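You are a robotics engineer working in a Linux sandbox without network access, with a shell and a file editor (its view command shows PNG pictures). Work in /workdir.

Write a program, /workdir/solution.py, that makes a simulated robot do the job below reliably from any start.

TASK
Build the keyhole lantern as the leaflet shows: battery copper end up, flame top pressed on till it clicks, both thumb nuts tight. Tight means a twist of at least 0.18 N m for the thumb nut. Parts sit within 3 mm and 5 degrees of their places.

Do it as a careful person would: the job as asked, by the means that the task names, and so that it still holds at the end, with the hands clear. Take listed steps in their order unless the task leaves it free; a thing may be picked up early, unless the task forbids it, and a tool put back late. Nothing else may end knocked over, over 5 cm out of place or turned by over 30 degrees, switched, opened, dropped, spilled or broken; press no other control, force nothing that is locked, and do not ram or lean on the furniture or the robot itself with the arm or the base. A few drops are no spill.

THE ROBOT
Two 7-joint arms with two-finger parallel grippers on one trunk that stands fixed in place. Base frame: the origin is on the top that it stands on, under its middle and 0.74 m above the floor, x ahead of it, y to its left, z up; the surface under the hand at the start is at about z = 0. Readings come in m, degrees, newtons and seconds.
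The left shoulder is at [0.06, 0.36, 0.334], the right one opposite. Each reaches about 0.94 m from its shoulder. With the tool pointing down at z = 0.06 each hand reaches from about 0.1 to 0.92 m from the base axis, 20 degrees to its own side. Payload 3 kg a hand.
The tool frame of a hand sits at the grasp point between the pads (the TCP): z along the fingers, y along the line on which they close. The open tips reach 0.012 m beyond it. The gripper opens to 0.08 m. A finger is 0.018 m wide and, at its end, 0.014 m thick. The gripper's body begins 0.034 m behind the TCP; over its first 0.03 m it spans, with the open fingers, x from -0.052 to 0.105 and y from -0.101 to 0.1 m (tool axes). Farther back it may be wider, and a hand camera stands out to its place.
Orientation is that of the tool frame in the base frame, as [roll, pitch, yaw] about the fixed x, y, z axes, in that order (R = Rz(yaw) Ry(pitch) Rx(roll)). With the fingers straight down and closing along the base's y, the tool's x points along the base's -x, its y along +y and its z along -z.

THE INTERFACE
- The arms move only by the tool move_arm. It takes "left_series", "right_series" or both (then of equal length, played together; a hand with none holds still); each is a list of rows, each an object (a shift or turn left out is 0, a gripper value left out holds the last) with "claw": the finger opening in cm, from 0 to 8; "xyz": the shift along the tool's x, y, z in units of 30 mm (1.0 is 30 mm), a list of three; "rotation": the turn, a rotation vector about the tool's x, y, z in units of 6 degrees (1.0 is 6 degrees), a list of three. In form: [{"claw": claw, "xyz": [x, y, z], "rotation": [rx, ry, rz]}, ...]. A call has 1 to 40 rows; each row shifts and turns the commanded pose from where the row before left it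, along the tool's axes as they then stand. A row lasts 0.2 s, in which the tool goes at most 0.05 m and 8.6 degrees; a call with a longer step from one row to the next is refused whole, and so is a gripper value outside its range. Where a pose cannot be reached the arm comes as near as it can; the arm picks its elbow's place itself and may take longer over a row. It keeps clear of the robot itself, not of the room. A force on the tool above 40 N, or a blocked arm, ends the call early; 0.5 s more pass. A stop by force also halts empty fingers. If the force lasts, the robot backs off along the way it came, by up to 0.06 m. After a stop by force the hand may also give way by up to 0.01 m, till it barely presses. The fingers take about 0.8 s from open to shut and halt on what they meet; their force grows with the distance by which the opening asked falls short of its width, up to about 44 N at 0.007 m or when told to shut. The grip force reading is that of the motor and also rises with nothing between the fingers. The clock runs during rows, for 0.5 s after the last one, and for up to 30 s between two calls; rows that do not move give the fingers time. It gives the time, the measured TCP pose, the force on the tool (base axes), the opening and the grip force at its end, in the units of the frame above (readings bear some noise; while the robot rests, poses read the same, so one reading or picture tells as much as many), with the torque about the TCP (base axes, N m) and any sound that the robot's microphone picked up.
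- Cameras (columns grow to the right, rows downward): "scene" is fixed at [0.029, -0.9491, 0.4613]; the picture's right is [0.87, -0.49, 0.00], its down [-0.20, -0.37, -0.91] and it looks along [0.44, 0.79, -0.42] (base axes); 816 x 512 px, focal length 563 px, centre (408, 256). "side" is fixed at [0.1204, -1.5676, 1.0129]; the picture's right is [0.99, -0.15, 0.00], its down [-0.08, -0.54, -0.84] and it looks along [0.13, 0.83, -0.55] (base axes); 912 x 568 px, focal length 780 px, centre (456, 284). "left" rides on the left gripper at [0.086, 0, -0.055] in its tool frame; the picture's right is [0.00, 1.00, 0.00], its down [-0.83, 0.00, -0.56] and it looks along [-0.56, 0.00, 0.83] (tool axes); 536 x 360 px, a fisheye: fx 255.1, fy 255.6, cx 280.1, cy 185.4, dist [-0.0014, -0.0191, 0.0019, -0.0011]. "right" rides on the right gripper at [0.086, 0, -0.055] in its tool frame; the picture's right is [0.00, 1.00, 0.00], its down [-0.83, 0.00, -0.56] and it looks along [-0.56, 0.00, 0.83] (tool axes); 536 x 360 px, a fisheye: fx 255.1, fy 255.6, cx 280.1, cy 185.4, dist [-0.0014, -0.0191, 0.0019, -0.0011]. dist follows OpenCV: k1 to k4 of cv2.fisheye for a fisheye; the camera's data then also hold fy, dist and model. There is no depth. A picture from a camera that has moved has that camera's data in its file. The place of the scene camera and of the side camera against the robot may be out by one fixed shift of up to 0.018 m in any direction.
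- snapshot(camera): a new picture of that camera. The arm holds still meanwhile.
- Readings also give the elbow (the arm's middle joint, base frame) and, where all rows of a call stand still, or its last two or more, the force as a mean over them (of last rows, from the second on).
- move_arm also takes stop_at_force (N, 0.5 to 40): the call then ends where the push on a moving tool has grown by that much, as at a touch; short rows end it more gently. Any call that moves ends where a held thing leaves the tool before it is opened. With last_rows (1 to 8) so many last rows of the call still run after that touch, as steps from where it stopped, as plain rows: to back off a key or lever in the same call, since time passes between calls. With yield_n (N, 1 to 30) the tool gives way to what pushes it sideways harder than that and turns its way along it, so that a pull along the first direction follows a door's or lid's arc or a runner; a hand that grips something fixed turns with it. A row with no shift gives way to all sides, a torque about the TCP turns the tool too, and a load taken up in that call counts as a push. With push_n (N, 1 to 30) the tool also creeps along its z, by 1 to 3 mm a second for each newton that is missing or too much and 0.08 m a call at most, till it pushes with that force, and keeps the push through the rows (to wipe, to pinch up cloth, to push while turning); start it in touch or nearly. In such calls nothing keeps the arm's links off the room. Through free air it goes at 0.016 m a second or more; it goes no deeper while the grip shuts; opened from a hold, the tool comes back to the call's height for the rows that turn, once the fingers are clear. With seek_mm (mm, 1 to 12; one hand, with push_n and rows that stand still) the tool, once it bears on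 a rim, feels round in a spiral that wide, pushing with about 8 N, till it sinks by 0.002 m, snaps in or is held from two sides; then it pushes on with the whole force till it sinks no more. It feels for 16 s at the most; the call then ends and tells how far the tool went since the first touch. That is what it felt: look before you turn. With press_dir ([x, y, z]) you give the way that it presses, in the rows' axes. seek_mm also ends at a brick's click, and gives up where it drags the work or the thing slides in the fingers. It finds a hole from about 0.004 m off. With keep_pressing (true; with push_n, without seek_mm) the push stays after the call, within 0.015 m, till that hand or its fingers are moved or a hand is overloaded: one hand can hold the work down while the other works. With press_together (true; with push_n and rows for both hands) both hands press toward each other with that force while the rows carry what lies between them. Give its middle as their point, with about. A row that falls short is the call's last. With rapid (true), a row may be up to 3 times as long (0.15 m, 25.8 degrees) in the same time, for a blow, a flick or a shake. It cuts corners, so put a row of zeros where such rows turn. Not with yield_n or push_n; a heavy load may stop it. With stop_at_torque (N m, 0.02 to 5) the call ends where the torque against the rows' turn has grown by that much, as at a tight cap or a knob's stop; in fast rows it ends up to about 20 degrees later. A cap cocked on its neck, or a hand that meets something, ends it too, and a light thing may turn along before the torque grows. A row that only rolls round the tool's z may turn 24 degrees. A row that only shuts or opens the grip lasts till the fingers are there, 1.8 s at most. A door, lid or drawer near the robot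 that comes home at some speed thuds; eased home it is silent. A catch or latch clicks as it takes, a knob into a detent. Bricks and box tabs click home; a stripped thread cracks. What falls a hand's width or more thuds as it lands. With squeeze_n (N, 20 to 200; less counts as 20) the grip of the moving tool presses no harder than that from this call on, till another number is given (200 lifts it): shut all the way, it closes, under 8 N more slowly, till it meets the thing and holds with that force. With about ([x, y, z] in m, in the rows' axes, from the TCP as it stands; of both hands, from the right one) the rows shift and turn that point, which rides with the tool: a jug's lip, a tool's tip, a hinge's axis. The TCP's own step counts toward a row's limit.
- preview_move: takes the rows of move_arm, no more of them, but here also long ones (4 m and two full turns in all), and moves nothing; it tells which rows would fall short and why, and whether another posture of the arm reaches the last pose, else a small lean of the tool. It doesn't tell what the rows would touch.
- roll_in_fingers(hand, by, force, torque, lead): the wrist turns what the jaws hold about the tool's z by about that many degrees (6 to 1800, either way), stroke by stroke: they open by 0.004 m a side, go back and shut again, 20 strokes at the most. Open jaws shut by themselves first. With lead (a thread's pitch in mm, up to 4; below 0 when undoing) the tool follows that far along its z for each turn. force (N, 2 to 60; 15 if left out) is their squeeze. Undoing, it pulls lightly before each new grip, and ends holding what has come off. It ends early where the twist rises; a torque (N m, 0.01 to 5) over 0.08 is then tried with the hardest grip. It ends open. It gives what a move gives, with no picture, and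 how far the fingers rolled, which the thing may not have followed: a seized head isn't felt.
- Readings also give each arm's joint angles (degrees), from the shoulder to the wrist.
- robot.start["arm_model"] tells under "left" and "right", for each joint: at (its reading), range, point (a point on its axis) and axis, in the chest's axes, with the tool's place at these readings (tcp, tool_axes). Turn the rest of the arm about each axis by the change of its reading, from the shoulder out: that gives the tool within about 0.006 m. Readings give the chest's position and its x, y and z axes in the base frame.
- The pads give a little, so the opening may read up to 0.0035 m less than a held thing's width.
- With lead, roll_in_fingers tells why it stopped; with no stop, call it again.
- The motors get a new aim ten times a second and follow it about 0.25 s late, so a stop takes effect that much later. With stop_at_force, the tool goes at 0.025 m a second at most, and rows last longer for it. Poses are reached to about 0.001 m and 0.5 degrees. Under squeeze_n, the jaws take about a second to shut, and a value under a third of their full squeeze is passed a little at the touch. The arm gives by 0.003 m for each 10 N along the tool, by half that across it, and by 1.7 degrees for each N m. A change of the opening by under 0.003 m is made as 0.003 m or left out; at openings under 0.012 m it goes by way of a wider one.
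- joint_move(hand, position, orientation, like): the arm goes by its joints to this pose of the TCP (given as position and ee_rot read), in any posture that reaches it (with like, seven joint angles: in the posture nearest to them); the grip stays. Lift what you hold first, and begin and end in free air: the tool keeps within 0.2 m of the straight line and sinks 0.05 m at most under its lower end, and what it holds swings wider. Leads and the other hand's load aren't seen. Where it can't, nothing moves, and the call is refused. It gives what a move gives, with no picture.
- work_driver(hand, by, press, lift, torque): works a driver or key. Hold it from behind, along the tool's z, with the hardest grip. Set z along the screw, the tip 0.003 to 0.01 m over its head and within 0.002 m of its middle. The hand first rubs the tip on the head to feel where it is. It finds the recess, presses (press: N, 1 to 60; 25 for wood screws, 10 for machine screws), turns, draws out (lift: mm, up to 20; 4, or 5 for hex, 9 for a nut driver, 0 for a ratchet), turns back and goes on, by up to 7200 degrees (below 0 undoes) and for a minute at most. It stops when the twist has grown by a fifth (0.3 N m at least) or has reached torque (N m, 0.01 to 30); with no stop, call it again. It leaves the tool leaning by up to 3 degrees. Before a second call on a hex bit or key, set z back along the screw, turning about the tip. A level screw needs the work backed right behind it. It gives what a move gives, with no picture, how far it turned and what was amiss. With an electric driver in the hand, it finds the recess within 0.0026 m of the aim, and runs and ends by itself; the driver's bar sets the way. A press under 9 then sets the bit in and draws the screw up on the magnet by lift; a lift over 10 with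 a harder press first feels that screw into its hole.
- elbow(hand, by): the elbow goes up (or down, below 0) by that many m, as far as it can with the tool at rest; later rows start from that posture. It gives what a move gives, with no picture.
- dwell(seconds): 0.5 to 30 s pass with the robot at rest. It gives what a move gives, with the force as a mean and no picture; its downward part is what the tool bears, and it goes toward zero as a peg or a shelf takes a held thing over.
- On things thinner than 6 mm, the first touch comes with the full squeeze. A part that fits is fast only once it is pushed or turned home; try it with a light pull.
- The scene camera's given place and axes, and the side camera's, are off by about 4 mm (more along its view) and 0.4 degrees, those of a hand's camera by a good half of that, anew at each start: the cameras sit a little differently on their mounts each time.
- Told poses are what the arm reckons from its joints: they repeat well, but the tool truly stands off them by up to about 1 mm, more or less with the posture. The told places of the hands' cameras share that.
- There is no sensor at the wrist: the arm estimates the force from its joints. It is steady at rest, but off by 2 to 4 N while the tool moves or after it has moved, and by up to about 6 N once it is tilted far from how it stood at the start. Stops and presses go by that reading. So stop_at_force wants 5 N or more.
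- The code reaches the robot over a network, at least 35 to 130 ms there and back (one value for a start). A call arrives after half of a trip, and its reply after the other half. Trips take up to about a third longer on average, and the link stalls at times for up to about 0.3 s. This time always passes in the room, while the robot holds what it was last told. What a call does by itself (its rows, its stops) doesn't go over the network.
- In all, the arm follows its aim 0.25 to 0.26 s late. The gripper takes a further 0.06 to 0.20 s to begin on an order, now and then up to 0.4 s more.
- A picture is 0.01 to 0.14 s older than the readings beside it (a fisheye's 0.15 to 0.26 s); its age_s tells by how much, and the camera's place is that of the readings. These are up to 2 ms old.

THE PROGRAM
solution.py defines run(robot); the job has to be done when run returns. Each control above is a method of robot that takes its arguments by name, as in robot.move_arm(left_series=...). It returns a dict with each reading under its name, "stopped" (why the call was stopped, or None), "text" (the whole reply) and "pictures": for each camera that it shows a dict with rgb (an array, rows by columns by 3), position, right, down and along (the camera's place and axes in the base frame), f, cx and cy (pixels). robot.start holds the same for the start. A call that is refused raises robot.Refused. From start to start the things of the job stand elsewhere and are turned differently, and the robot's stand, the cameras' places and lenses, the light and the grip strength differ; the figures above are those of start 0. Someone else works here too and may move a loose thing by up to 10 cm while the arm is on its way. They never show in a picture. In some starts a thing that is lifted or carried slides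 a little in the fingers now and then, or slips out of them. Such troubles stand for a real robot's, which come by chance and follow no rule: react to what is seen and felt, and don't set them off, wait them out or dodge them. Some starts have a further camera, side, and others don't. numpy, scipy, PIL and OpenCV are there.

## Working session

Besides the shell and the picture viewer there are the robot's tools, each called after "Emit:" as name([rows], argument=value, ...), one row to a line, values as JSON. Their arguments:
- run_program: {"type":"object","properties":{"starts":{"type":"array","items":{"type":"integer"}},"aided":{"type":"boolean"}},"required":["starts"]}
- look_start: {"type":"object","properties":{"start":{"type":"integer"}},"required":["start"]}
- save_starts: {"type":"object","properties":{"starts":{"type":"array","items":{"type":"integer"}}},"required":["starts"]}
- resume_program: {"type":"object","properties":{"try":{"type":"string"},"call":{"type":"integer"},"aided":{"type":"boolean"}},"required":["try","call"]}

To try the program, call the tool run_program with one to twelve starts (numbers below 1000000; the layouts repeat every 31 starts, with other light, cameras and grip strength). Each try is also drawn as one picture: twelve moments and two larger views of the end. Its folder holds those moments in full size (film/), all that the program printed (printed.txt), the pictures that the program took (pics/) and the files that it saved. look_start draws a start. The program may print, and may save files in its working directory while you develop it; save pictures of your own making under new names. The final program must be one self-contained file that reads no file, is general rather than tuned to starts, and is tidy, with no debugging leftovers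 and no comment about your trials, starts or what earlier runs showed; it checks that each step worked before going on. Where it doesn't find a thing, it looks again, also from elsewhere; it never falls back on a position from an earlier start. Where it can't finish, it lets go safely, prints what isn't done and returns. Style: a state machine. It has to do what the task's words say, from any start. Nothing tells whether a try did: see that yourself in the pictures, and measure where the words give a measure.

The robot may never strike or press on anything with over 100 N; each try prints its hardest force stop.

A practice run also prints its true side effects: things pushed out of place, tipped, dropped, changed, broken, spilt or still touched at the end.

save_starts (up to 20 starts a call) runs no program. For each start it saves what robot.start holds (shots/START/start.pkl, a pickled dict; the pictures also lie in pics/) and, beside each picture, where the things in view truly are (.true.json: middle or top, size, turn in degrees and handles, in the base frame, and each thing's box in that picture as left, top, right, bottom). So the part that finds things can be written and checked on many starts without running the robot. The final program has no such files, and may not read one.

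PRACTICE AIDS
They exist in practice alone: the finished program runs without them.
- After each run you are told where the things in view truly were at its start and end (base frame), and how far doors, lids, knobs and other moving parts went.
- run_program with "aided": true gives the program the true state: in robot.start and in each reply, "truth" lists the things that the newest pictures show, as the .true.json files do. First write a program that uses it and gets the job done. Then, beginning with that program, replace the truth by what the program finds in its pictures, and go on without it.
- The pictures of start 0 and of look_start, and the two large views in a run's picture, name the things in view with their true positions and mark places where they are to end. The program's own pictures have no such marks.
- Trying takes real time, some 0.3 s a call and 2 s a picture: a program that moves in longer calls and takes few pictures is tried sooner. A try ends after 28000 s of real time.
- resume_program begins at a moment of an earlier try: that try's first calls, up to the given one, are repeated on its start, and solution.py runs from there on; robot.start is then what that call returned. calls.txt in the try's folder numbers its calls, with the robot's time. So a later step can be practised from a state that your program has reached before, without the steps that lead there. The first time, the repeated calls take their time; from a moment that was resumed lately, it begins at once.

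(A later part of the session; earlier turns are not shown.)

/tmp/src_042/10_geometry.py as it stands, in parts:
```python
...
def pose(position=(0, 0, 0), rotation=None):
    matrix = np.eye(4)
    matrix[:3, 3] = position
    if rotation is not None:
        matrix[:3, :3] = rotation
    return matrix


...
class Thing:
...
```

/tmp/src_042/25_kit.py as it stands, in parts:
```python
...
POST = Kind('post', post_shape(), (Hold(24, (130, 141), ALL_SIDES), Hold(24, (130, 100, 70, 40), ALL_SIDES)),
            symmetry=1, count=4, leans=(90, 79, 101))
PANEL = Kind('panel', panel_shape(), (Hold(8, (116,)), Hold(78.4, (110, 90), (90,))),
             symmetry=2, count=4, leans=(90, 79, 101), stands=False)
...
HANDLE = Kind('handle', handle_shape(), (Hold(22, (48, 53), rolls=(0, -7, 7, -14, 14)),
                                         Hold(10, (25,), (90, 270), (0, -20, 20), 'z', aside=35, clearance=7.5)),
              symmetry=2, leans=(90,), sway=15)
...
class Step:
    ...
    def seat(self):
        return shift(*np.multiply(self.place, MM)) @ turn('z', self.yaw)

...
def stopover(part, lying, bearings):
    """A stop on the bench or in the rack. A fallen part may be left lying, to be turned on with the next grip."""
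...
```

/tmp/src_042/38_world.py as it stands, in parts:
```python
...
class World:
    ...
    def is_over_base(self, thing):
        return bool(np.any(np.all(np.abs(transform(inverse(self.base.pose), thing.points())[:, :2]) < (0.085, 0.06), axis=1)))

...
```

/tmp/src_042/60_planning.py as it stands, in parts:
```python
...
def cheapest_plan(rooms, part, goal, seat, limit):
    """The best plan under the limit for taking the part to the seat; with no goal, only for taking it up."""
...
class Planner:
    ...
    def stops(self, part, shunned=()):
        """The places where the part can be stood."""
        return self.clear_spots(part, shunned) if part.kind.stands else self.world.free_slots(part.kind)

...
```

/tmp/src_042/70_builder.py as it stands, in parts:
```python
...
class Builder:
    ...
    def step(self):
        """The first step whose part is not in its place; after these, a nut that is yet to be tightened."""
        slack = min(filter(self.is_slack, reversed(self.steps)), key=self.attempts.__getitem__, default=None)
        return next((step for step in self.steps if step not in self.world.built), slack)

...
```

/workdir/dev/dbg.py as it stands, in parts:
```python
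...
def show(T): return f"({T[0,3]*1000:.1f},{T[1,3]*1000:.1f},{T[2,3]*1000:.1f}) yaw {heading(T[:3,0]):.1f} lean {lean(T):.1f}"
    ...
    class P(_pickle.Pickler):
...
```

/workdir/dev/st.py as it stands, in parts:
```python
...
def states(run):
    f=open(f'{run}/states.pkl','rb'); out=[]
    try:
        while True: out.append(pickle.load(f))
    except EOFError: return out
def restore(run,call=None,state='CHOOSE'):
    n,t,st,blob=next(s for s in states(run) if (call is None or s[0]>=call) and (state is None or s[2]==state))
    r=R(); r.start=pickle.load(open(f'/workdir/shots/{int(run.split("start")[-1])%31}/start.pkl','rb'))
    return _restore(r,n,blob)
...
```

Emit:
run_program(starts=[18,19,20,22,23,24,25,26,27,28,29,30])

```text
start 18: the program ran to its end; ended at 1306 s after 842 calls; force stops 0; side effects: none; picture: runs/042_start18/film.png
truly, at the start (base frame, m): grooved post middle [0.275, 0.279, 0.084], turned -77.0 degrees; lantern panel middle [0.284, 0.139, 0.072], turned -77.0 degrees; grooved post middle [0.353, 0.297, 0.084], turned -77.0 degrees; lantern panel middle [0.325, 0.148, 0.072], turned -77.0 degrees; grooved post middle [0.288, 0.221, 0.084], turned -77.0 degrees; lantern panel middle [0.366, 0.158, 0.072], turned -77.0 degrees; grooved post middle [0.366, 0.239, 0.084], turned -77.0 degrees; lantern panel middle [0.406, 0.167, 0.072], turned -77.0 degrees; candle dish middle [0.324, -0.428, 0.008], turned 0.0 degrees; candle body middle [0.368, -0.521, 0.021], turned 16.0 degrees; battery middle [0.262, -0.257, 0.025], turned -85.0 degrees; amber tube middle [0.576, -0.358, 0.049], turned -109.0 degrees; lantern roof middle [0.398, -0.272, 0.015], turned -173.0 degrees; lantern handle middle [0.385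, -0.041, 0.027], turned -74.0 degrees; flame top middle [0.139, -0.482, 0.02], turned 91.0 degrees; thumb nut middle [0.105, -0.2, 0.009], turned 105.0 degrees
truly, at the end (base frame, m): grooved post middle [0.233, -0.129, 0.08], turned 8.0 degrees; lantern panel middle [0.265, -0.029, 0.086], turned 8.0 degrees; grooved post middle [0.219, -0.036, 0.08], turned -81.0 degrees; lantern panel middle [0.226, -0.083, 0.086], turned -81.0 degrees; grooved post middle [0.312, -0.022, 0.08], turned -171.0 degrees; lantern panel middle [0.319, -0.069, 0.086], turned -81.0 degrees; grooved post middle [0.326, -0.115, 0.08], turned 99.0 degrees; lantern panel middle [0.28, -0.122, 0.086], turned -171.0 degrees; candle dish middle [0.273, -0.075, 0.026], turned -96.0 degrees; candle body middle [0.273, -0.075, 0.043], turned -148.0 degrees; battery middle [0.273, -0.075, 0.051], turned 163.0 degrees; amber tube middle [0.272, -0.075, 0.077], turned -100.0 degrees; lantern roof middle [0.272, -0.076, 0.166], turned 99.0 degrees; lantern handle middle [0.272, -0.076, 0.191], turned -81.0 degrees; thumb nut middle [0.26, 0.002, 0.18], turned 40.0 degrees; thumb nut middle [0.284, -0.152, 0.18], turned -37.0 degrees
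grasp: stopped in row 8 (left hand): the held thing left the tool; the commanded pose is now the measured one
The lantern is built.

start 19: the program ran to its end; ended at 1561 s after 923 calls; force stops 0; side effects: none; picture: runs/042_start19/film.png
truly, at the start (base frame, m): grooved post middle [0.467, 0.515, 0.084], turned -104.0 degrees; lantern panel middle [0.412, 0.385, 0.072], turned -104.0 degrees; grooved post middle [0.544, 0.496, 0.084], turned -104.0 degrees; lantern panel middle [0.453, 0.375, 0.072], turned -104.0 degrees; grooved post middle [0.453, 0.456, 0.084], turned -104.0 degrees; lantern panel middle [0.493, 0.365, 0.072], turned -104.0 degrees; grooved post middle [0.53, 0.438, 0.084], turned -104.0 degrees; lantern panel middle [0.534, 0.355, 0.072], turned -104.0 degrees; candle dish middle [0.304, 0.004, 0.008], turned 65.0 degrees; candle body middle [0.256, -0.137, 0.021], turned -62.0 degrees; battery middle [0.283, -0.22, 0.025], turned -12.0 degrees; amber tube middle [0.244, -0.286, 0.049], turned -172.0 degrees; lantern roof middle [0.421, -0.064, 0.015], turned -101.0 degrees; lantern handle middle [0.498, 0.15, 0.027], turned -106.0 degrees; flame top middle [0.171, -0.212, 0.02], turned 51.0 degrees; thumb nut middle [0.213, 0.067, 0.009], turned 76.0 degrees
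truly, at the end (base frame, m): grooved post middle [0.296, 0.234, 0.08], turned -101.0 degrees; lantern panel middle [0.378, 0.169, 0.086], turned -101.0 degrees; grooved post middle [0.278, 0.141, 0.08], turned -11.0 degrees; lantern panel middle [0.286, 0.188, 0.086], turned -101.0 degrees; grooved post middle [0.37, 0.123, 0.08], turned 79.0 degrees; lantern panel middle [0.342, 0.225, 0.086], turned 169.0 degrees; grooved post middle [0.388, 0.216, 0.08], turned 169.0 degrees; lantern panel middle [0.323, 0.132, 0.086], turned 169.0 degrees; candle dish middle [0.333, 0.179, 0.026], turned -7.0 degrees; candle body middle [0.333, 0.179, 0.043], turned -6.0 degrees; battery middle [0.334, 0.178, 0.051], turned -106.0 degrees; amber tube middle [0.333, 0.178, 0.077], turned 170.0 degrees; lantern roof middle [0.334, 0.179, 0.166], turned 79.0 degrees; lantern handle middle [0.333, 0.178, 0.191], turned 79.0 degrees; flame top middle [0.333, 0.179, 0.084], turned 17.0 degrees; thumb nut middle [0.318, 0.102, 0.18], turned 155.0 degrees
grasp: stopped in row 6 (right hand): the held thing left the tool; the commanded pose is now the measured one
grasp: stopped in row 4 (left hand): the held thing left the tool; the commanded pose is now the measured one
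The lantern is built.

start 20: the program ran to its end; ended at 1470 s after 886 calls; force stops 0; side effects: none; picture: runs/042_start20/film.png
truly, at the start (base frame, m): grooved post middle [0.282, 0.37, 0.084], turned -77.0 degrees; lantern panel middle [0.29, 0.23, 0.072], turned -77.0 degrees; grooved post middle [0.36, 0.388, 0.084], turned -77.0 degrees; lantern panel middle [0.331, 0.239, 0.072], turned -77.0 degrees; grooved post middle [0.295, 0.312, 0.084], turned -77.0 degrees; lantern panel middle [0.372, 0.248, 0.072], turned -77.0 degrees; grooved post middle [0.373, 0.33, 0.084], turned -77.0 degrees; lantern panel middle [0.413, 0.258, 0.072], turned -77.0 degrees; candle dish middle [0.072, -0.09, 0.008], turned -46.0 degrees; candle body middle [0.301, -0.417, 0.021], turned 67.0 degrees; battery middle [0.305, -0.281, 0.025], turned -76.0 degrees; amber tube middle [0.158, -0.248, 0.049], turned -46.0 degrees; lantern roof middle [0.579, -0.374, 0.015], turned 117.0 degrees; lantern handle middle [0.41, 0.022, 0.027], turned 97.0 degrees; flame top middle [0.332, -0.165, 0.02], turned -45.0 degrees; thumb nut middle [0.414, -0.183, 0.009], turned 44.0 degrees
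truly, at the end (base frame, m): grooved post middle [0.259, -0.08, 0.08], turned 10.0 degrees; lantern panel middle [0.251, -0.035, 0.086], turned -80.0 degrees; grooved post middle [0.352, -0.064, 0.08], turned 100.0 degrees; lantern panel middle [0.305, -0.072, 0.086], turned -170.0 degrees; grooved post middle [0.243, 0.012, 0.08], turned -80.0 degrees; lantern panel middle [0.288, 0.02, 0.086], turned 10.0 degrees; grooved post middle [0.335, 0.029, 0.08], turned -170.0 degrees; lantern panel middle [0.344, -0.018, 0.086], turned -80.0 degrees; candle dish middle [0.297, -0.026, 0.026], turned -103.0 degrees; candle body middle [0.297, -0.026, 0.043], turned 48.0 degrees; battery middle [0.297, -0.026, 0.051], turned -89.0 degrees; amber tube middle [0.297, -0.027, 0.077], turned -28.0 degrees; lantern roof middle [0.298, -0.026, 0.166], turned -80.0 degrees; lantern handle middle [0.297, -0.026, 0.191], turned 100.0 degrees; flame top middle [0.297, -0.026, 0.084], turned 33.0 degrees; thumb nut middle [0.284, 0.051, 0.18], turned -124.0 degrees
grasp: the fingers did not close on the handle
The lantern is built.

start 22: the program ran to its end; ended at 1333 s after 788 calls; force stops 0; side effects: none; picture: runs/042_start22/film.png
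truly, at the start (base frame, m): grooved post middle [0.364, 0.568, 0.084], turned -87.0 degrees; lantern panel middle [0.349, 0.428, 0.072], turned -87.0 degrees; grooved post middle [0.443, 0.573, 0.084], turned -87.0 degrees; lantern panel middle [0.391, 0.43, 0.072], turned -87.0 degrees; grooved post middle [0.367, 0.508, 0.084], turned -87.0 degrees; lantern panel middle [0.433, 0.433, 0.072], turned -87.0 degrees; grooved post middle [0.447, 0.513, 0.084], turned -87.0 degrees; lantern panel middle [0.474, 0.435, 0.072], turned -87.0 degrees; candle dish middle [0.215, 0.061, 0.008], turned 61.0 degrees; candle body middle [0.113, -0.195, 0.021], turned 73.0 degrees; battery middle [0.073, 0.077, 0.025], turned 71.0 degrees; amber tube middle [0.431, 0.06, 0.049], turned 36.0 degrees; lantern roof middle [0.39, -0.142, 0.015], turned 60.0 degrees; lantern handle middle [0.409, 0.238, 0.027], turned 86.0 degrees; flame top middle [0.131, -0.091, 0.02], turned 106.0 degrees; thumb nut middle [0.291, 0.025, 0.009], turned -154.0 degrees
truly, at the end (base frame, m): grooved post middle [0.262, 0.17, 0.08], turned -1.0 degrees; lantern panel middle [0.262, 0.217, 0.086], turned 90.0 degrees; grooved post middle [0.263, 0.264, 0.08], turned -90.0 degrees; lantern panel middle [0.356, 0.217, 0.086], turned 90.0 degrees; grooved post middle [0.356, 0.169, 0.08], turned 90.0 degrees; lantern panel middle [0.31, 0.264, 0.086], turned 180.0 degrees; grooved post middle [0.357, 0.264, 0.08], turned 180.0 degrees; lantern panel middle [0.31, 0.169, 0.086], turned 180.0 degrees; candle dish middle [0.31, 0.217, 0.026], turned 136.0 degrees; battery middle [0.31, 0.217, 0.051], turned 33.0 degrees; amber tube middle [0.31, 0.218, 0.077], turned 141.0 degrees; lantern roof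 middle [0.31, 0.217, 0.166], turned 90.0 degrees; lantern handle middle [0.309, 0.217, 0.191], turned 90.0 degrees; flame top middle [0.311, 0.217, 0.084], turned 53.0 degrees; thumb nut middle [0.309, 0.139, 0.18], turned -132.0 degrees; thumb nut middle [0.31, 0.295, 0.18], turned 174.0 degrees
The lantern is built.

start 23: the program ran to its end; ended at 1199 s after 745 calls; force stops 0; side effects: none; picture: runs/042_start23/film.png
truly, at the start (base frame, m): grooved post middle [0.407, 0.308, 0.084], turned -90.0 degrees; lantern panel middle [0.385, 0.169, 0.072], turned -90.0 degrees; grooved post middle [0.487, 0.308, 0.084], turned -90.0 degrees; lantern panel middle [0.427, 0.169, 0.072], turned -90.0 degrees; grooved post middle [0.407, 0.248, 0.084], turned -90.0 degrees; lantern panel middle [0.469, 0.169, 0.072], turned -90.0 degrees; grooved post middle [0.487, 0.248, 0.084], turned -90.0 degrees; lantern panel middle [0.511, 0.169, 0.072], turned -90.0 degrees; candle dish middle [0.132, -0.06, 0.008], turned -179.0 degrees; candle body middle [0.327, -0.362, 0.021], turned 133.0 degrees; battery middle [0.272, -0.219, 0.025], turned -38.0 degrees; amber tube middle [0.275, -0.471, 0.049], turned -146.0 degrees; lantern roof middle [0.453, -0.241, 0.015], turned -94.0 degrees; lantern handle middle [0.475, -0.007, 0.027], turned -120.0 degrees; flame top middle [0.209, -0.155, 0.02], turned -173.0 degrees; thumb nut middle [0.349, -0.273, 0.009], turned 177.0 degrees
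truly, at the end (base frame, m): grooved post middle [0.379, -0.062, 0.08], turned 87.0 degrees; lantern panel middle [0.382, -0.014, 0.086], turned -93.0 degrees; grooved post middle [0.384, 0.032, 0.08], turned 177.0 degrees; lantern panel middle [0.338, 0.035, 0.086], turned -4.0 degrees; grooved post middle [0.285, -0.056, 0.08], turned -4.0 degrees; lantern panel middle [0.289, -0.009, 0.086], turned -94.0 degrees; grooved post middle [0.291, 0.038, 0.08], turned -93.0 degrees; lantern panel middle [0.333, -0.059, 0.086], turned 177.0 degrees; candle body middle [0.336, -0.012, 0.043], turned 61.0 degrees; battery middle [0.336, -0.012, 0.051], turned 85.0 degrees; amber tube middle [0.336, -0.012, 0.077], turned 166.0 degrees; lantern roof middle [0.335, -0.012, 0.166], turned -94.0 degrees; lantern handle middle [0.335, -0.011, 0.191], turned -93.0 degrees; flame top middle [0.336, -0.012, 0.084], turned -157.0 degrees; thumb nut middle [0.34, 0.066, 0.18], turned -146.0 degrees; thumb nut middle [0.33, -0.09, 0.18], turned -59.0 degrees
The lantern is built.

start 24: the program ran to its end; ended at 1261 s after 788 calls; force stops 0; side effects: none; picture: runs/042_start24/film.png
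truly, at the start (base frame, m): grooved post middle [0.46, 0.501, 0.084], turned -101.0 degrees; lantern panel middle [0.411, 0.369, 0.072], turned -101.0 degrees; grooved post middle [0.539, 0.486, 0.084], turned -101.0 degrees; lantern panel middle [0.452, 0.361, 0.072], turned -101.0 degrees; grooved post middle [0.449, 0.443, 0.084], turned -101.0 degrees; lantern panel middle [0.493, 0.353, 0.072], turned -101.0 degrees; grooved post middle [0.527, 0.427, 0.084], turned -101.0 degrees; lantern panel middle [0.535, 0.345, 0.072], turned -101.0 degrees; candle dish middle [0.37, -0.056, 0.008], turned 24.0 degrees; candle body middle [0.187, 0.223, 0.021], turned 63.0 degrees; battery middle [0.3, 0.044, 0.025], turned 37.0 degrees; amber tube middle [0.2, 0.147, 0.049], turned -125.0 degrees; lantern roof middle [0.497, -0.189, 0.015], turned -101.0 degrees; lantern handle middle [0.48, 0.15, 0.027], turned -121.0 degrees; flame top middle [0.252, -0.186, 0.02], turned 17.0 degrees; thumb nut middle [0.092, 0.179, 0.009], turned -41.0 degrees
truly, at the end (base frame, m): grooved post middle [0.307, 0.232, 0.08], turned -101.0 degrees; lantern panel middle [0.39, 0.168, 0.086], turned -101.0 degrees; grooved post middle [0.399, 0.213, 0.08], turned 169.0 degrees; lantern panel middle [0.354, 0.223, 0.086], turned 169.0 degrees; grooved post middle [0.38, 0.121, 0.08], turned 80.0 degrees; lantern panel middle [0.298, 0.186, 0.086], turned -101.0 degrees; grooved post middle [0.288, 0.139, 0.08], turned -11.0 degrees; lantern panel middle [0.335, 0.13, 0.086], turned 169.0 degrees; candle dish middle [0.345, 0.177, 0.026], turned 67.0 degrees; battery middle [0.345, 0.177, 0.051], turned 34.0 degrees; amber tube middle [0.345, 0.178, 0.077], turned 83.0 degrees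; lantern roof middle [0.343, 0.176, 0.166], turned 79.0 degrees; lantern handle middle [0.343, 0.176, 0.191], turned -101.0 degrees; flame top middle [0.345, 0.177, 0.084], turned 164.0 degrees; thumb nut middle [0.328, 0.1, 0.18], turned -117.0 degrees; thumb nut middle [0.359, 0.253, 0.18], turned -70.0 degrees
The lantern is built.

start 25: the program ran to its end; ended at 1399 s after 849 calls; force stops 0; side effects: none; picture: runs/042_start25/film.png
truly, at the start (base frame, m): grooved post middle [0.34, 0.318, 0.084], turned -77.0 degrees; lantern panel middle [0.35, 0.178, 0.072], turned -77.0 degrees; grooved post middle [0.418, 0.337, 0.084], turned -77.0 degrees; lantern panel middle [0.39, 0.187, 0.072], turned -77.0 degrees; grooved post middle [0.354, 0.26, 0.084], turned -77.0 degrees; lantern panel middle [0.431, 0.197, 0.072], turned -77.0 degrees; grooved post middle [0.432, 0.278, 0.084], turned -77.0 degrees; lantern panel middle [0.472, 0.207, 0.072], turned -77.0 degrees; candle dish middle [0.136, -0.222, 0.008], turned 47.0 degrees; candle body middle [0.254, -0.215, 0.021], turned 161.0 degrees; battery middle [0.53, -0.239, 0.025], turned 95.0 degrees; amber tube middle [0.191, -0.391, 0.049], turned 79.0 degrees; lantern roof middle [0.472, -0.392, 0.015], turned -67.0 degrees; lantern handle middle [0.464, 0.015, 0.027], turned -70.0 degrees; flame top middle [0.361, -0.21, 0.02], turned -121.0 degrees; thumb nut middle [0.494, -0.112, 0.009], turned 128.0 degrees
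truly, at the end (base frame, m): grooved post middle [0.293, -0.108, 0.08], turned 8.0 degrees; lantern panel middle [0.379, -0.047, 0.086], turned -81.0 degrees; grooved post middle [0.386, -0.094, 0.08], turned 98.0 degrees; lantern panel middle [0.325, -0.008, 0.086], turned 8.0 degrees; grooved post middle [0.279, -0.015, 0.08], turned -82.0 degrees; lantern panel middle [0.285, -0.062, 0.086], turned -81.0 degrees; grooved post middle [0.371, -0.001, 0.08], turned -171.0 degrees; lantern panel middle [0.34, -0.101, 0.086], turned -172.0 degrees; candle dish middle [0.333, -0.055, 0.026], turned -41.0 degrees; candle body middle [0.332, -0.055, 0.043], turned -135.0 degrees; battery middle [0.332, -0.055, 0.051], turned 114.0 degrees; amber tube middle [0.333, -0.055, 0.077], turned 21.0 degrees; lantern roof middle [0.332, -0.054, 0.166], turned -82.0 degrees; lantern handle middle [0.332, -0.054, 0.191], turned -81.0 degrees; flame top middle [0.332, -0.055, 0.084], turned -4.0 degrees; thumb nut middle [0.32, 0.023, 0.18], turned -6.0 degrees
The lantern is built.

start 26: the program ran to its end; ended at 1412 s after 903 calls; force stops 0; side effects: none; picture: runs/042_start26/film.png
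truly, at the start (base frame, m): grooved post middle [0.361, 0.37, 0.084], turned -83.0 degrees; lantern panel middle [0.356, 0.229, 0.072], turned -83.0 degrees; grooved post middle [0.44, 0.38, 0.084], turned -83.0 degrees; lantern panel middle [0.398, 0.235, 0.072], turned -83.0 degrees; grooved post middle [0.369, 0.311, 0.084], turned -83.0 degrees; lantern panel middle [0.439, 0.24, 0.072], turned -83.0 degrees; grooved post middle [0.448, 0.321, 0.084], turned -83.0 degrees; lantern panel middle [0.481, 0.245, 0.072], turned -83.0 degrees; candle dish middle [0.259, -0.146, 0.008], turned -63.0 degrees; candle body middle [0.197, 0.008, 0.021], turned 7.0 degrees; battery middle [0.318, -0.425, 0.025], turned 57.0 degrees; amber tube middle [0.124, -0.172, 0.049], turned 25.0 degrees; lantern roof middle [0.432, -0.192, 0.015], turned -6.0 degrees; lantern handle middle [0.462, 0.037, 0.027], turned -95.0 degrees; flame top middle [0.39, -0.369, 0.02], turned 74.0 degrees; thumb nut middle [0.24, -0.235, 0.009], turned -31.0 degrees
truly, at the end (base frame, m): grooved post middle [0.268, 0.056, 0.08], turned -84.0 degrees; lantern panel middle [0.367, 0.02, 0.086], turned -83.0 degrees; grooved post middle [0.372, -0.027, 0.08], turned 96.0 degrees; lantern panel middle [0.274, 0.01, 0.086], turned -84.0 degrees; grooved post middle [0.279, -0.037, 0.08], turned 6.0 degrees; lantern panel middle [0.315, 0.061, 0.086], turned 6.0 degrees; grooved post middle [0.362, 0.066, 0.08], turned -174.0 degrees; lantern panel middle [0.326, -0.033, 0.086], turned 6.0 degrees; candle dish middle [0.321, 0.015, 0.026], turned 3.0 degrees; candle body middle [0.321, 0.015, 0.043], turned 29.0 degrees; battery middle [0.322, 0.015, 0.051], turned -161.0 degrees; amber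 tube middle [0.321, 0.015, 0.077], turned 46.0 degrees; lantern roof middle [0.321, 0.015, 0.166], turned 96.0 degrees; lantern handle middle [0.32, 0.014, 0.191], turned 96.0 degrees; flame top middle [0.321, 0.015, 0.084], turned -92.0 degrees; thumb nut middle [0.312, 0.092, 0.18], turned -45.0 degrees
grasp: stopped in row 4 (left hand): the held thing left the tool; the commanded pose is now the measured one
grasp: stopped in row 4 (left hand): the held thing left the tool; the commanded pose is now the measured one
grasp: stopped in row 5 (right hand): the held thing left the tool; the commanded pose is now the measured one
The lantern is built.

start 27: the program ran to its end; ended at 1382 s after 831 calls; force stops 0; side effects: none; picture: runs/042_start27/film.png
truly, at the start (base frame, m): grooved post middle [0.49, 0.486, 0.084], turned -105.0 degrees; lantern panel middle [0.433, 0.358, 0.072], turned -105.0 degrees; grooved post middle [0.568, 0.466, 0.084], turned -105.0 degrees; lantern panel middle [0.473, 0.347, 0.072], turned -105.0 degrees; grooved post middle [0.475, 0.428, 0.084], turned -105.0 degrees; lantern panel middle [0.514, 0.336, 0.072], turned -105.0 degrees; grooved post middle [0.552, 0.408, 0.084], turned -105.0 degrees; lantern panel middle [0.555, 0.326, 0.072], turned -105.0 degrees; candle dish middle [0.289, 0.006, 0.008], turned -1.0 degrees; candle body middle [0.294, -0.128, 0.021], turned 155.0 degrees; battery middle [0.295, -0.194, 0.025], turned -132.0 degrees; amber tube middle [0.191, 0.089, 0.049], turned 127.0 degrees; lantern roof middle [0.412, -0.114, 0.015], turned -99.0 degrees; lantern handle middle [0.495, 0.11, 0.027], turned -106.0 degrees; flame top middle [0.101, -0.031, 0.02], turned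 87.0 degrees; thumb nut middle [0.232, -0.103, 0.009], turned -70.0 degrees
truly, at the end (base frame, m): grooved post middle [0.287, 0.108, 0.08], turned -11.0 degrees; lantern panel middle [0.351, 0.191, 0.086], turned 169.0 degrees; grooved post middle [0.397, 0.182, 0.08], turned 169.0 degrees; lantern panel middle [0.389, 0.136, 0.086], turned 79.0 degrees; grooved post middle [0.38, 0.09, 0.08], turned 79.0 degrees; lantern panel middle [0.296, 0.153, 0.086], turned 79.0 degrees; grooved post middle [0.305, 0.2, 0.08], turned -101.0 degrees; lantern panel middle [0.333, 0.099, 0.086], turned -10.0 degrees; candle dish middle [0.343, 0.145, 0.026], turned -48.0 degrees; candle body middle [0.343, 0.145, 0.043], turned 142.0 degrees; battery middle [0.342, 0.145, 0.051], turned -16.0 degrees; amber tube middle [0.342, 0.144, 0.077], turned 27.0 degrees; lantern roof middle [0.341, 0.145, 0.166], turned 79.0 degrees; lantern handle middle [0.341, 0.146, 0.191], turned -101.0 degrees; flame top middle [0.343, 0.145, 0.084], turned 100.0 degrees; thumb nut middle [0.328, 0.068, 0.18], turned 158.0 degrees
The lantern is built.

start 28: the program ran to its end; ended at 1310 s after 742 calls; force stops 0; side effects: none; picture: runs/042_start28/film.png
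truly, at the start (base frame, m): grooved post middle [0.316, 0.509, 0.084], turned -84.0 degrees; lantern panel middle [0.309, 0.368, 0.072], turned -84.0 degrees; grooved post middle [0.396, 0.518, 0.084], turned -84.0 degrees; lantern panel middle [0.351, 0.373, 0.072], turned -84.0 degrees; grooved post middle [0.323, 0.449, 0.084], turned -84.0 degrees; lantern panel middle [0.392, 0.378, 0.072], turned -84.0 degrees; grooved post middle [0.402, 0.458, 0.084], turned -84.0 degrees; lantern panel middle [0.434, 0.382, 0.072], turned -84.0 degrees; candle dish middle [0.021, -0.156, 0.008], turned 151.0 degrees; candle body middle [0.302, -0.359, 0.021], turned -62.0 degrees; battery middle [0.182, 0.1, 0.025], turned 1.0 degrees; amber tube middle [0.276, -0.023, 0.049], turned 147.0 degrees; lantern roof middle [0.49, -0.217, 0.015], turned -87.0 degrees; lantern handle middle [0.408, 0.166, 0.027], turned 106.0 degrees; flame top middle [0.18, -0.014, 0.02], turned -97.0 degrees; thumb nut middle [0.354, -0.037, 0.009], turned 137.0 degrees
truly, at the end (base frame, m): grooved post middle [0.253, 0.102, 0.08], turned 5.0 degrees; lantern panel middle [0.3, 0.106, 0.086], turned 5.0 degrees; grooved post middle [0.347, 0.111, 0.08], turned 95.0 degrees; lantern panel middle [0.249, 0.149, 0.086], turned -85.0 degrees; grooved post middle [0.245, 0.196, 0.08], turned -85.0 degrees; lantern panel middle [0.343, 0.157, 0.086], turned -85.0 degrees; grooved post middle [0.338, 0.205, 0.08], turned -175.0 degrees; lantern panel middle [0.292, 0.2, 0.086], turned -175.0 degrees; candle dish middle [0.296, 0.154, 0.026], turned -166.0 degrees; candle body middle [0.297, 0.155, 0.043], turned 34.0 degrees; battery middle [0.297, 0.155, 0.051], turned 79.0 degrees;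 amber tube middle [0.296, 0.155, 0.077], turned -126.0 degrees; lantern roof middle [0.295, 0.153, 0.167], turned -85.0 degrees; lantern handle middle [0.408, 0.166, 0.027], turned 106.0 degrees; flame top middle [0.297, 0.155, 0.084], turned 177.0 degrees; thumb nut middle [0.354, -0.037, 0.009], turned 137.0 degrees
choose: no way found to bring the handle
choose: no way found to bring the handle
choose: no way found to bring the handle
choose: no way found to bring the handle
choose: no way found to bring the handle
choose: no way found to bring the handle
choose: no way found to bring the handle
Not done: handle, thumb nut 1, thumb nut 2

start 29: the program ran to its end; ended at 1343 s after 789 calls; force stops 0; side effects: none; picture: runs/042_start29/film.png
truly, at the start (base frame, m): grooved post middle [0.446, 0.457, 0.084], turned -104.0 degrees; lantern panel middle [0.39, 0.327, 0.072], turned -104.0 degrees; grooved post middle [0.524, 0.437, 0.084], turned -104.0 degrees; lantern panel middle [0.431, 0.317, 0.072], turned -104.0 degrees; grooved post middle [0.432, 0.398, 0.084], turned -104.0 degrees; lantern panel middle [0.472, 0.307, 0.072], turned -104.0 degrees; grooved post middle [0.509, 0.379, 0.084], turned -104.0 degrees; lantern panel middle [0.512, 0.297, 0.072], turned -104.0 degrees; candle dish middle [0.11, -0.106, 0.008], turned 114.0 degrees; candle body middle [0.02, -0.231, 0.021], turned -63.0 degrees; battery middle [0.361, -0.344, 0.025], turned 158.0 degrees; amber tube middle [0.165, 0.095, 0.049], turned 17.0 degrees; lantern roof middle [0.4, -0.166, 0.015], turned -99.0 degrees; lantern handle middle [0.28, -0.148, 0.027], turned 74.0 degrees; flame top middle [0.396, -0.425, 0.02], turned 154.0 degrees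; thumb nut middle [0.181, 0.0, 0.009], turned 128.0 degrees
truly, at the end (base frame, m): grooved post middle [0.344, 0.021, 0.08], turned 81.0 degrees; lantern panel middle [0.352, 0.068, 0.086], turned 81.0 degrees; grooved post middle [0.251, 0.036, 0.08], turned -9.0 degrees; lantern panel middle [0.312, 0.121, 0.086], turned 171.0 degrees; grooved post middle [0.358, 0.113, 0.08], turned 171.0 degrees; lantern panel middle [0.259, 0.082, 0.086], turned -99.0 degrees; grooved post middle [0.266, 0.128, 0.08], turned -99.0 degrees; lantern panel middle [0.298, 0.028, 0.086], turned 171.0 degrees; candle dish middle [0.306, 0.075, 0.026], turned -179.0 degrees; battery middle [0.306, 0.076, 0.051], turned -150.0 degrees; amber tube middle [0.306, 0.075, 0.077], turned 30.0 degrees; lantern roof middle [0.304, 0.075, 0.166], turned -99.0 degrees; lantern handle middle [0.305, 0.075, 0.191], turned 81.0 degrees; flame top middle [0.306, 0.076, 0.084], turned 116.0 degrees; thumb nut middle [0.292, -0.003, 0.18], turned -120.0 degrees; thumb nut middle [0.317, 0.151, 0.18], turned -60.0 degrees
The lantern is built.

start 30: the program ran to its end; ended at 1246 s after 756 calls; force stops 0; side effects: none; picture: runs/042_start30/film.png
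truly, at the start (base frame, m): grooved post middle [0.362, 0.366, 0.084], turned -85.0 degrees; lantern panel middle [0.351, 0.226, 0.072], turned -85.0 degrees; grooved post middle [0.442, 0.373, 0.084], turned -85.0 degrees; lantern panel middle [0.392, 0.229, 0.072], turned -85.0 degrees; grooved post middle [0.367, 0.306, 0.084], turned -85.0 degrees; lantern panel middle [0.434, 0.233, 0.072], turned -85.0 degrees; grooved post middle [0.447, 0.313, 0.084], turned -85.0 degrees; lantern panel middle [0.476, 0.236, 0.072], turned -85.0 degrees; candle dish middle [0.318, -0.163, 0.008], turned -178.0 degrees; candle body middle [0.479, -0.354, 0.021], turned 34.0 degrees; battery middle [0.165, 0.007, 0.025], turned -139.0 degrees; amber tube middle [0.292, -0.392, 0.049], turned -169.0 degrees; lantern roof middle [0.454, -0.172, 0.015], turned -87.0 degrees; lantern handle middle [0.476, 0.064, 0.027], turned -71.0 degrees; flame top middle [0.156, -0.196, 0.02], turned -154.0 degrees; thumb nut middle [0.372, -0.336, 0.009], turned -172.0 degrees
truly, at the end (base frame, m): grooved post middle [0.278, -0.022, 0.08], turned 7.0 degrees; lantern panel middle [0.366, 0.035, 0.086], turned -83.0 degrees; grooved post middle [0.361, 0.082, 0.08], turned -173.0 degrees; lantern panel middle [0.315, 0.076, 0.086], turned 7.0 degrees; grooved post middle [0.267, 0.071, 0.08], turned -83.0 degrees; lantern panel middle [0.273, 0.024, 0.086], turned -83.0 degrees; grooved post middle [0.372, -0.012, 0.08], turned 97.0 degrees; lantern panel middle [0.326, -0.017, 0.086], turned -173.0 degrees; candle dish middle [0.32, 0.03, 0.026], turned -171.0 degrees; candle body middle [0.321, 0.03, 0.043], turned 33.0 degrees; amber tube middle [0.32, 0.031, 0.077], turned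 100.0 degrees; lantern roof middle [0.32, 0.029, 0.166], turned -83.0 degrees; lantern handle middle [0.319, 0.03, 0.191], turned 97.0 degrees; flame top middle [0.321, 0.03, 0.084], turned -155.0 degrees; thumb nut middle [0.329, -0.048, 0.18], turned 96.0 degrees; thumb nut middle [0.31, 0.107, 0.18], turned 147.0 degrees
The lantern is built.
```

```bash
cd /workdir; grep -E "plan |TROUBLE|stance|inspected|barred|refused" runs/042_start28/log.txt | cut -c1-200; echo; grep -E "plan |TROUBLE|stance|inspected|barred|refused" runs/042_start20/log.txt | cut -c1-200; grep -B14 -A3 "TROUBLE" runs/042_start20/log.txt | cut -c1-260
```

```text
[42 54s] plan dish left (21.7,-156.1,20.1) yaw -165.0 lean 150.0 18.1
[72 132s] plan dish right (341.0,-160.8,18.0) yaw 165.0 lean 180.0 5.3
[105 191s] plan candle body right (302.7,-359.2,34.4) yaw 180.0 lean 157.5 10.2
[131 255s] plan candle body right (340.5,-159.8,32.0) yaw -150.0 lean 180.0 0.9
[165 305s] plan battery right (182.3,100.1,47.2) yaw -180.0 lean 172.5 2.1
[194 352s] plan flame top right (180.2,-13.7,15.4) yaw 37.5 lean 180.0 1.6
[224 402s] plan amber tube right (276.1,-23.4,84.3) yaw -135.0 lean 180.0 0.5
[253 449s] plan post 1 left (395.9,517.9,142.0) yaw -174.9 lean 180.0 1.0
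[285 505s] plan post 2 left (402.5,458.3,143.1) yaw -84.4 lean 172.5 1.1
[314 555s] plan post 3 left (323.0,449.4,155.5) yaw -173.9 lean 157.5 5.2
[343 601s] plan post 4 left (316.5,509.1,143.1) yaw -84.2 lean 172.5 7.9
[372 650s] plan panel 1 left (392.4,377.9,124.0) yaw 96.5 lean 180.0 1.6
[401 697s] plan panel 2 left (434.2,382.1,125.9) yaw 96.4 lean 165.0 3.4
[430 743s] plan panel 3 left (350.7,373.2,126.6) yaw 96.3 lean 157.5 3.9
[459 790s] plan panel 4 left (309.0,368.4,127.0) yaw 96.2 lean 142.5 11.2
[488 836s] plan roof right (490.9,-217.2,27.1) yaw -176.6 lean 172.5 2.2
[518 888s] TROUBLE no way found to bring the handle
[557 955s] TROUBLE no way found to bring the handle
[593 1022s] TROUBLE no way found to bring the handle
[630 1087s] TROUBLE no way found to bring the handle
[667 1152s] TROUBLE no way found to bring the handle
[703 1220s] TROUBLE no way found to bring the handle
[740 1287s] TROUBLE no way found to bring the handle

[42 56s] plan dish left (72.6,-90.9,19.8) yaw -37.5 lean 157.5 10.5
[72 131s] plan dish right (380.6,-340.9,18.2) yaw 7.5 lean 180.0 5.3
[107 202s] plan handle right (410.0,21.1,52.9) yaw -83.5 lean 166.0 13.5
[119 223s] TROUBLE the fingers did not close on the handle
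[159 276s] plan handle right (409.9,21.1,53.1) yaw -83.5 lean 166.0 13.4
[184 325s] plan candle body right (300.8,-417.5,35.2) yaw 165.0 lean 157.5 10.1
[209 390s] plan candle body right (380.8,-340.1,33.3) yaw 0.0 lean 172.5 1.3
[238 435s] plan battery left (304.8,-281.8,48.4) yaw 82.5 lean 172.5 3.0
[271 490s] plan flame top right (332.3,-166.4,15.0) yaw -120.0 lean 180.0 1.5
[304 540s] plan amber tube left (158.7,-249.3,87.5) yaw 67.5 lean 157.5 5.9
[337 592s] plan post 1 left (359.9,387.6,142.5) yaw 12.2 lean 172.5 1.8
[366 640s] plan post 2 left (373.4,329.1,142.4) yaw -166.8 lean 172.5 1.3
[395 679s] plan post 3 left (295.3,311.3,154.9) yaw 12.2 lean 157.5 4.2
[424 723s] plan post 4 left (281.8,369.8,154.9) yaw 11.6 lean 157.5 6.4
[453 766s] plan panel 1 right (413.3,257.1,124.7) yaw -77.1 lean 172.5 1.8
[487 820s] plan panel 2 right (372.3,247.8,123.8) yaw -77.1 lean 180.0 1.9
[516 860s] plan panel 3 right (290.4,229.1,123.8) yaw -77.2 lean 180.0 1.4
[545 902s] plan panel 4 right (331.3,238.3,123.8) yaw -77.1 lean 180.0 3.2
[574 941s] plan thumb nut left (255.0,-172.0,15.6) yaw -82.5 lean 172.5 1.5
[604 993s] plan roof right (578.7,-374.8,27.4) yaw -152.9 lean 172.5 2.2
[638 1045s] plan handle right (418.4,-502.4,47.7) yaw -37.4 lean 180.0 0.4
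[667 1081s] plan thumb nut 1 right (380.0,-300.8,15.3) yaw -105.0 lean 180.0 1.0
[749 1217s] plan thumb nut 2 left (414.5,-184.5,15.3) yaw 165.0 lean 172.5 3.6
[850 1399s] plan thumb nut 1 right (311.4,-102.9,190.0) yaw -79.8 lean 179.9 0.7
[102 196s]    inserted 0 0.7 0.0 [ 0.19  0.47 -0.7   0.02 -0.03 -0.01] 
[102 196s] RELEASE dish
[104 198s] CHECK dish
[106 199s]    drift [ 0.29 -0.54 -0.22] [ 0.01 -0.03 -0.02] []
[106 199s]    else 0.47 0.48 [ 0.04  0.37  0.35  0.25 -0.99  0.  ]
[106 199s]    checked [-0.13  0.32  0.    0.01 -0.03  0.  ] 0.47 
[107 202s] CHOOSE dish
[107 202s] plan handle right (410.0,21.1,52.9) yaw -83.5 lean 166.0 13.5
[107 202s] APPROACH handle
[108 212s]    route 1 0.9
[113 217s]    located [ 0.77  0.69 -0.07 -0.   -0.    0.06] 0.82 
[113 217s] GRASP handle
[117 221s]    located [ 0.16 -0.09  0.34  0.    0.    0.02] 0.81 
[119 223s]    width 0.0235 39.7 [ 0.2 -0.3  3. ]
[119 223s] TROUBLE the fingers did not close on the handle
[119 223s] RECOVER handle
[121 227s] SURVEY 
[121 227s]    route 1 1.4
```

View /workdir/runs/042_start28/film.png

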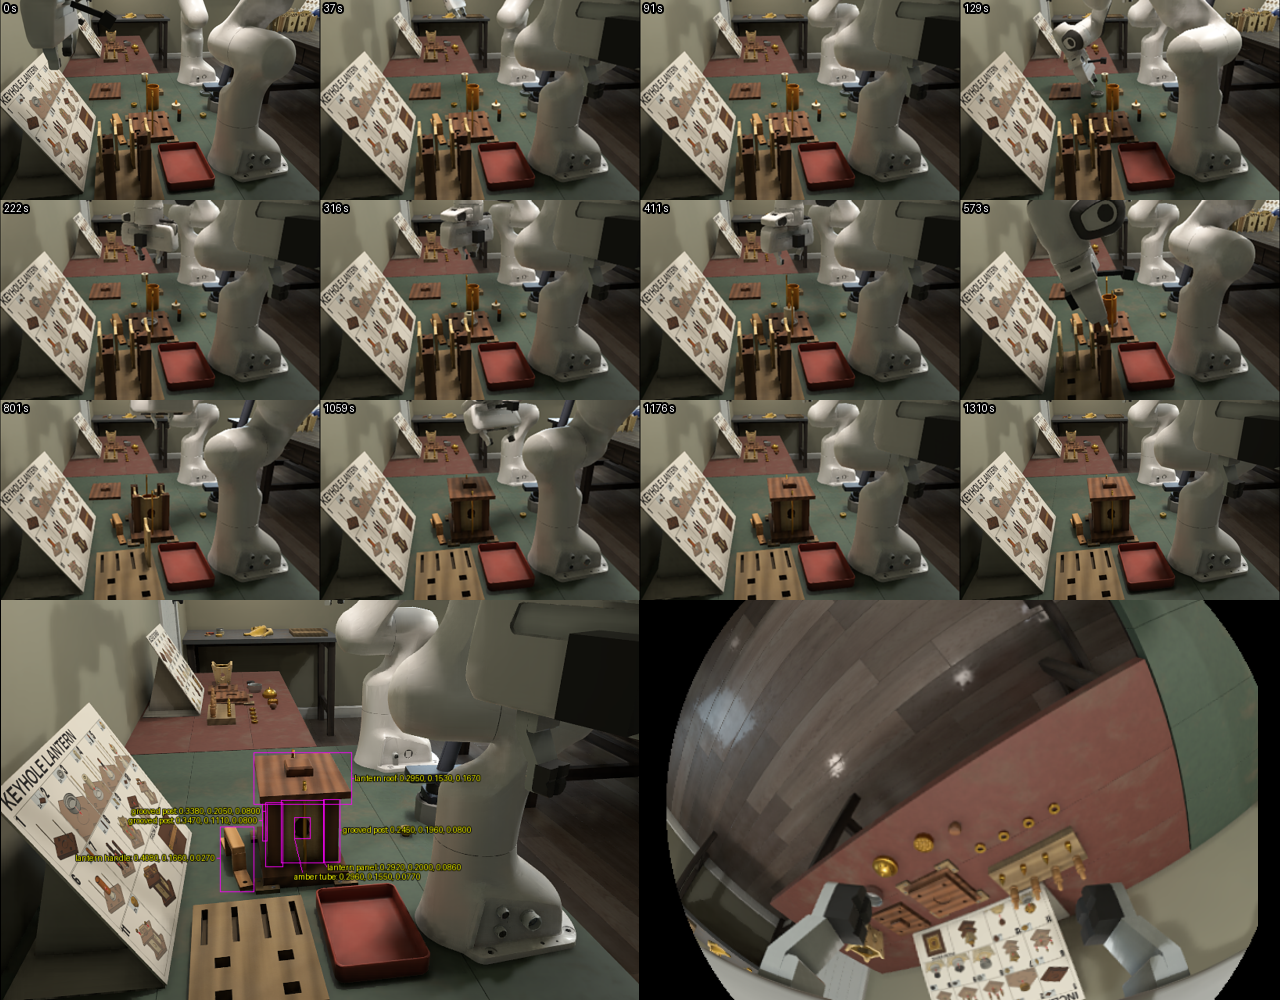

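```bash
cd /workdir && cat dev/st.py && cat > /tmp/h.py <<'E'
exec(open('/workdir/dev/st.py').read())
import time,sys
def dbg(*a): pass
run='runs/'+sys.argv[1]
for s in states(run):
    if s[2]!='CHOOSE' or s[0]>int(sys.argv[2]): continue
    b=restore(run,s[0],'CHOOSE'); P=b.planner; step=b.step
    h=next((t for t in b.world.loose if t.kind is HANDLE),None)
    rooms=P.rooms(b.world); ahead=copy(b.world); ahead.built={**b.world.built, step: Thing(step.kind.shape,b.world.seat(step))}
    now=cheapest_plan(rooms,h,None,None,500); later=cheapest_plan(P.rooms(ahead),h,None,None,500)
    print(s[0],step.name,show(h.pose),b.world.is_over_base(h),now and (round(now.cost,1),now.arm.side,show(now.pick.tool)),later and round(later.cost,1),flush=True)
E
python3 /tmp/h.py 042_start28 380
```

```text
"""Restores a Builder from a run's states.pkl, offline."""
exec(open('/workdir/dev/looks.py').read())
_keep=dbg
exec(open('/workdir/dev/dbg.py').read())
dbg=_keep
class R: pass
def states(run):
    f=open(f'{run}/states.pkl','rb'); out=[]
    try:
        while True: out.append(pickle.load(f))
    except EOFError: return out
def restore(run,call=None,state='CHOOSE'):
    n,t,st,blob=next(s for s in states(run) if (call is None or s[0]>=call) and (state is None or s[2]==state))
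    r=R(); r.start=pickle.load(open(f'/workdir/shots/{int(run.split("start")[-1])%31}/start.pkl','rb'))
    return _restore(r,n,blob)
def gap_parts(self,joints,tools,points):
    links, balls, radii = self.chain.ball_links, self.chain.balls(joints), self.chain.ball_radii
    moving, trunk = (links >= 3) & (links < 7), links <= 2
    centres = np.concatenate([balls[:, moving], points @ tools[:, :3, :3].transpose(0, 2, 1) + tools[:, None, :3, 3]], axis=1)
    sizes = np.concatenate([radii[moving], np.zeros(len(points))])
    outer = np.concatenate([links[moving] == 6, np.ones(len(points), bool)])
    g=[(f.gap(centres.reshape(-1,3)).reshape(len(tools),-1)-sizes).min(1) for f in self.fixtures[:3]]
    others, other_radii = self.other_balls
    g.append(((np.linalg.norm(centres[:, :, None] - others, axis=-1) - other_radii).min(axis=-1)-sizes).min(1))
    own = np.linalg.norm(centres[:, outer, None] - balls[:, None, trunk], axis=-1) - radii[trunk]
    g.append((own.min(-1)-sizes[outer]).min(1))
    return np.array(g).T*1000
def explain(b,part):
  for room in b.planner.rooms(b.world):
    for g in [*grasps(part),*(pinches(part) if 20<lean(part.pose)<160 else ())]:
        options=g.options; tool,grip=options[0]; load_=transform(grip,part.kind.shape.hull); op=min(OPEN,(g.widths[1]+12)*MM)
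        visits=[Visit.to(o,load_,max(0.06,tool[2,3]+0.03)) for o,_ in options]
        joints,reached=room.chain.postures(np.array([v.gate for v in visits])); G=[];S=[]
        for tools in np.array([v.stages for v in visits]).swapaxes(0,1):
            joints,there=room.chain.solve(tools,joints,rounds=7); reached&=there
            G.append(gap_parts(room,joints,tools,hand_shape(op).hull)); S.append(room.chain.slack(joints))
        A=np.array(G); G=np.min(G,0); S=np.min(S,0)
        H=np.array([room.hand_cost(v.tool,op) for v in visits])
        if (reached&(H<100)).any():
            i=np.argmax(np.where(reached&(H<100),np.minimum(G.min(1),2*S),-1e9)); print(room.arm.side,round(180-lean(tool)),G[i].round(),'stages',A[:,i].min(1).round(),'slack',S[i].round(),'hand',H[i].round(1),show(visits[i].tool))
42 dish (408.2,166.2,0.2) yaw 105.6 lean 0.0 False (np.float64(1.3), 'right', '(408.2,166.2,49.2) yaw -74.4 lean 172.5') 1.3
72 dish (408.2,166.2,0.2) yaw 105.6 lean 0.0 False (np.float64(1.3), 'right', '(408.2,166.2,49.2) yaw -74.4 lean 172.5') 1.3
105 candle body (408.2,166.2,0.2) yaw 105.6 lean 0.0 False (np.float64(1.3), 'right', '(408.2,166.2,49.2) yaw -74.4 lean 172.5') 1.4
131 candle body (408.2,166.2,0.2) yaw 105.6 lean 0.0 False (np.float64(1.3), 'right', '(408.2,166.2,49.2) yaw -74.4 lean 172.5') 1.4
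165 battery (408.2,166.2,0.2) yaw 105.6 lean 0.0 False (np.float64(1.4), 'right', '(408.2,166.2,49.2) yaw -74.4 lean 172.5') 1.7
194 flame top (408.2,166.2,0.2) yaw 105.6 lean 0.0 False (np.float64(1.7), 'right', '(408.2,166.2,48.2) yaw -74.4 lean 180.0') 3.3
224 amber tube (408.2,166.2,0.2) yaw 105.6 lean 0.0 False (np.float64(3.4), 'right', '(408.2,166.2,54.2) yaw -74.4 lean 172.5') 19.5
253 post 1 (408.2,166.2,0.2) yaw 105.6 lean 0.0 False (np.float64(16.0), 'left', '(408.2,166.2,56.0) yaw 105.7 lean 135.0') None
285 post 2 (408.2,166.2,0.2) yaw 105.6 lean 0.0 False None None
314 post 3 (408.2,166.2,0.2) yaw 105.6 lean 0.0 False None None
343 post 4 (408.2,166.2,0.2) yaw 105.6 lean 0.0 False None None
372 panel 1 (408.2,166.2,0.2) yaw 105.6 lean 0.0 False None None
```

```bash
cd /workdir && cat > /tmp/h2.py <<'E'
exec(open('/workdir/dev/st.py').read())
import time,sys
def dbg(*a): pass
run='runs/042_start28'
for c in (224,253):
    b=restore(run,c,'CHOOSE'); P=b.planner; step=b.step
    h=next((t for t in b.world.loose if t.kind is HANDLE),None)
    rooms=P.rooms(b.world)
    print([(t.kind.name,t.pose[:2,3].round(2)) for t in b.world.loose if t.kind not in (POST,PANEL)], show(b.world.bench.pose))
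    for spot in P.stops(h,[b.world.base]):
        p=cheapest_plan(rooms,h,stopover(h,0,()),spot,200)
        print(c,spot[:2,3].round(2),p and (p.arm.side,round(p.cost,1)))
E
python3 /tmp/h2.py
```

```text
[('rack', array([0.37, 0.43])), ('roof', array([ 0.49, -0.22])), ('tray', array([0.21, 0.39])), ('handle', array([0.41, 0.17])), ('amber tube', array([ 0.28, -0.02])), ('block', array([ 0.24, -0.17])), ('thumb nut', array([0.09, 0.08])), ('thumb nut', array([ 0.35, -0.04]))] (492.4,170.5,0.2) yaw 4.0 lean 0.1
[('rack', array([0.37, 0.43])), ('roof', array([ 0.49, -0.22])), ('tray', array([0.21, 0.39])), ('handle', array([0.41, 0.17])), ('block', array([ 0.24, -0.17])), ('thumb nut', array([0.09, 0.08])), ('thumb nut', array([ 0.35, -0.04]))] (492.4,170.5,0.2) yaw 4.0 lean 0.1
```

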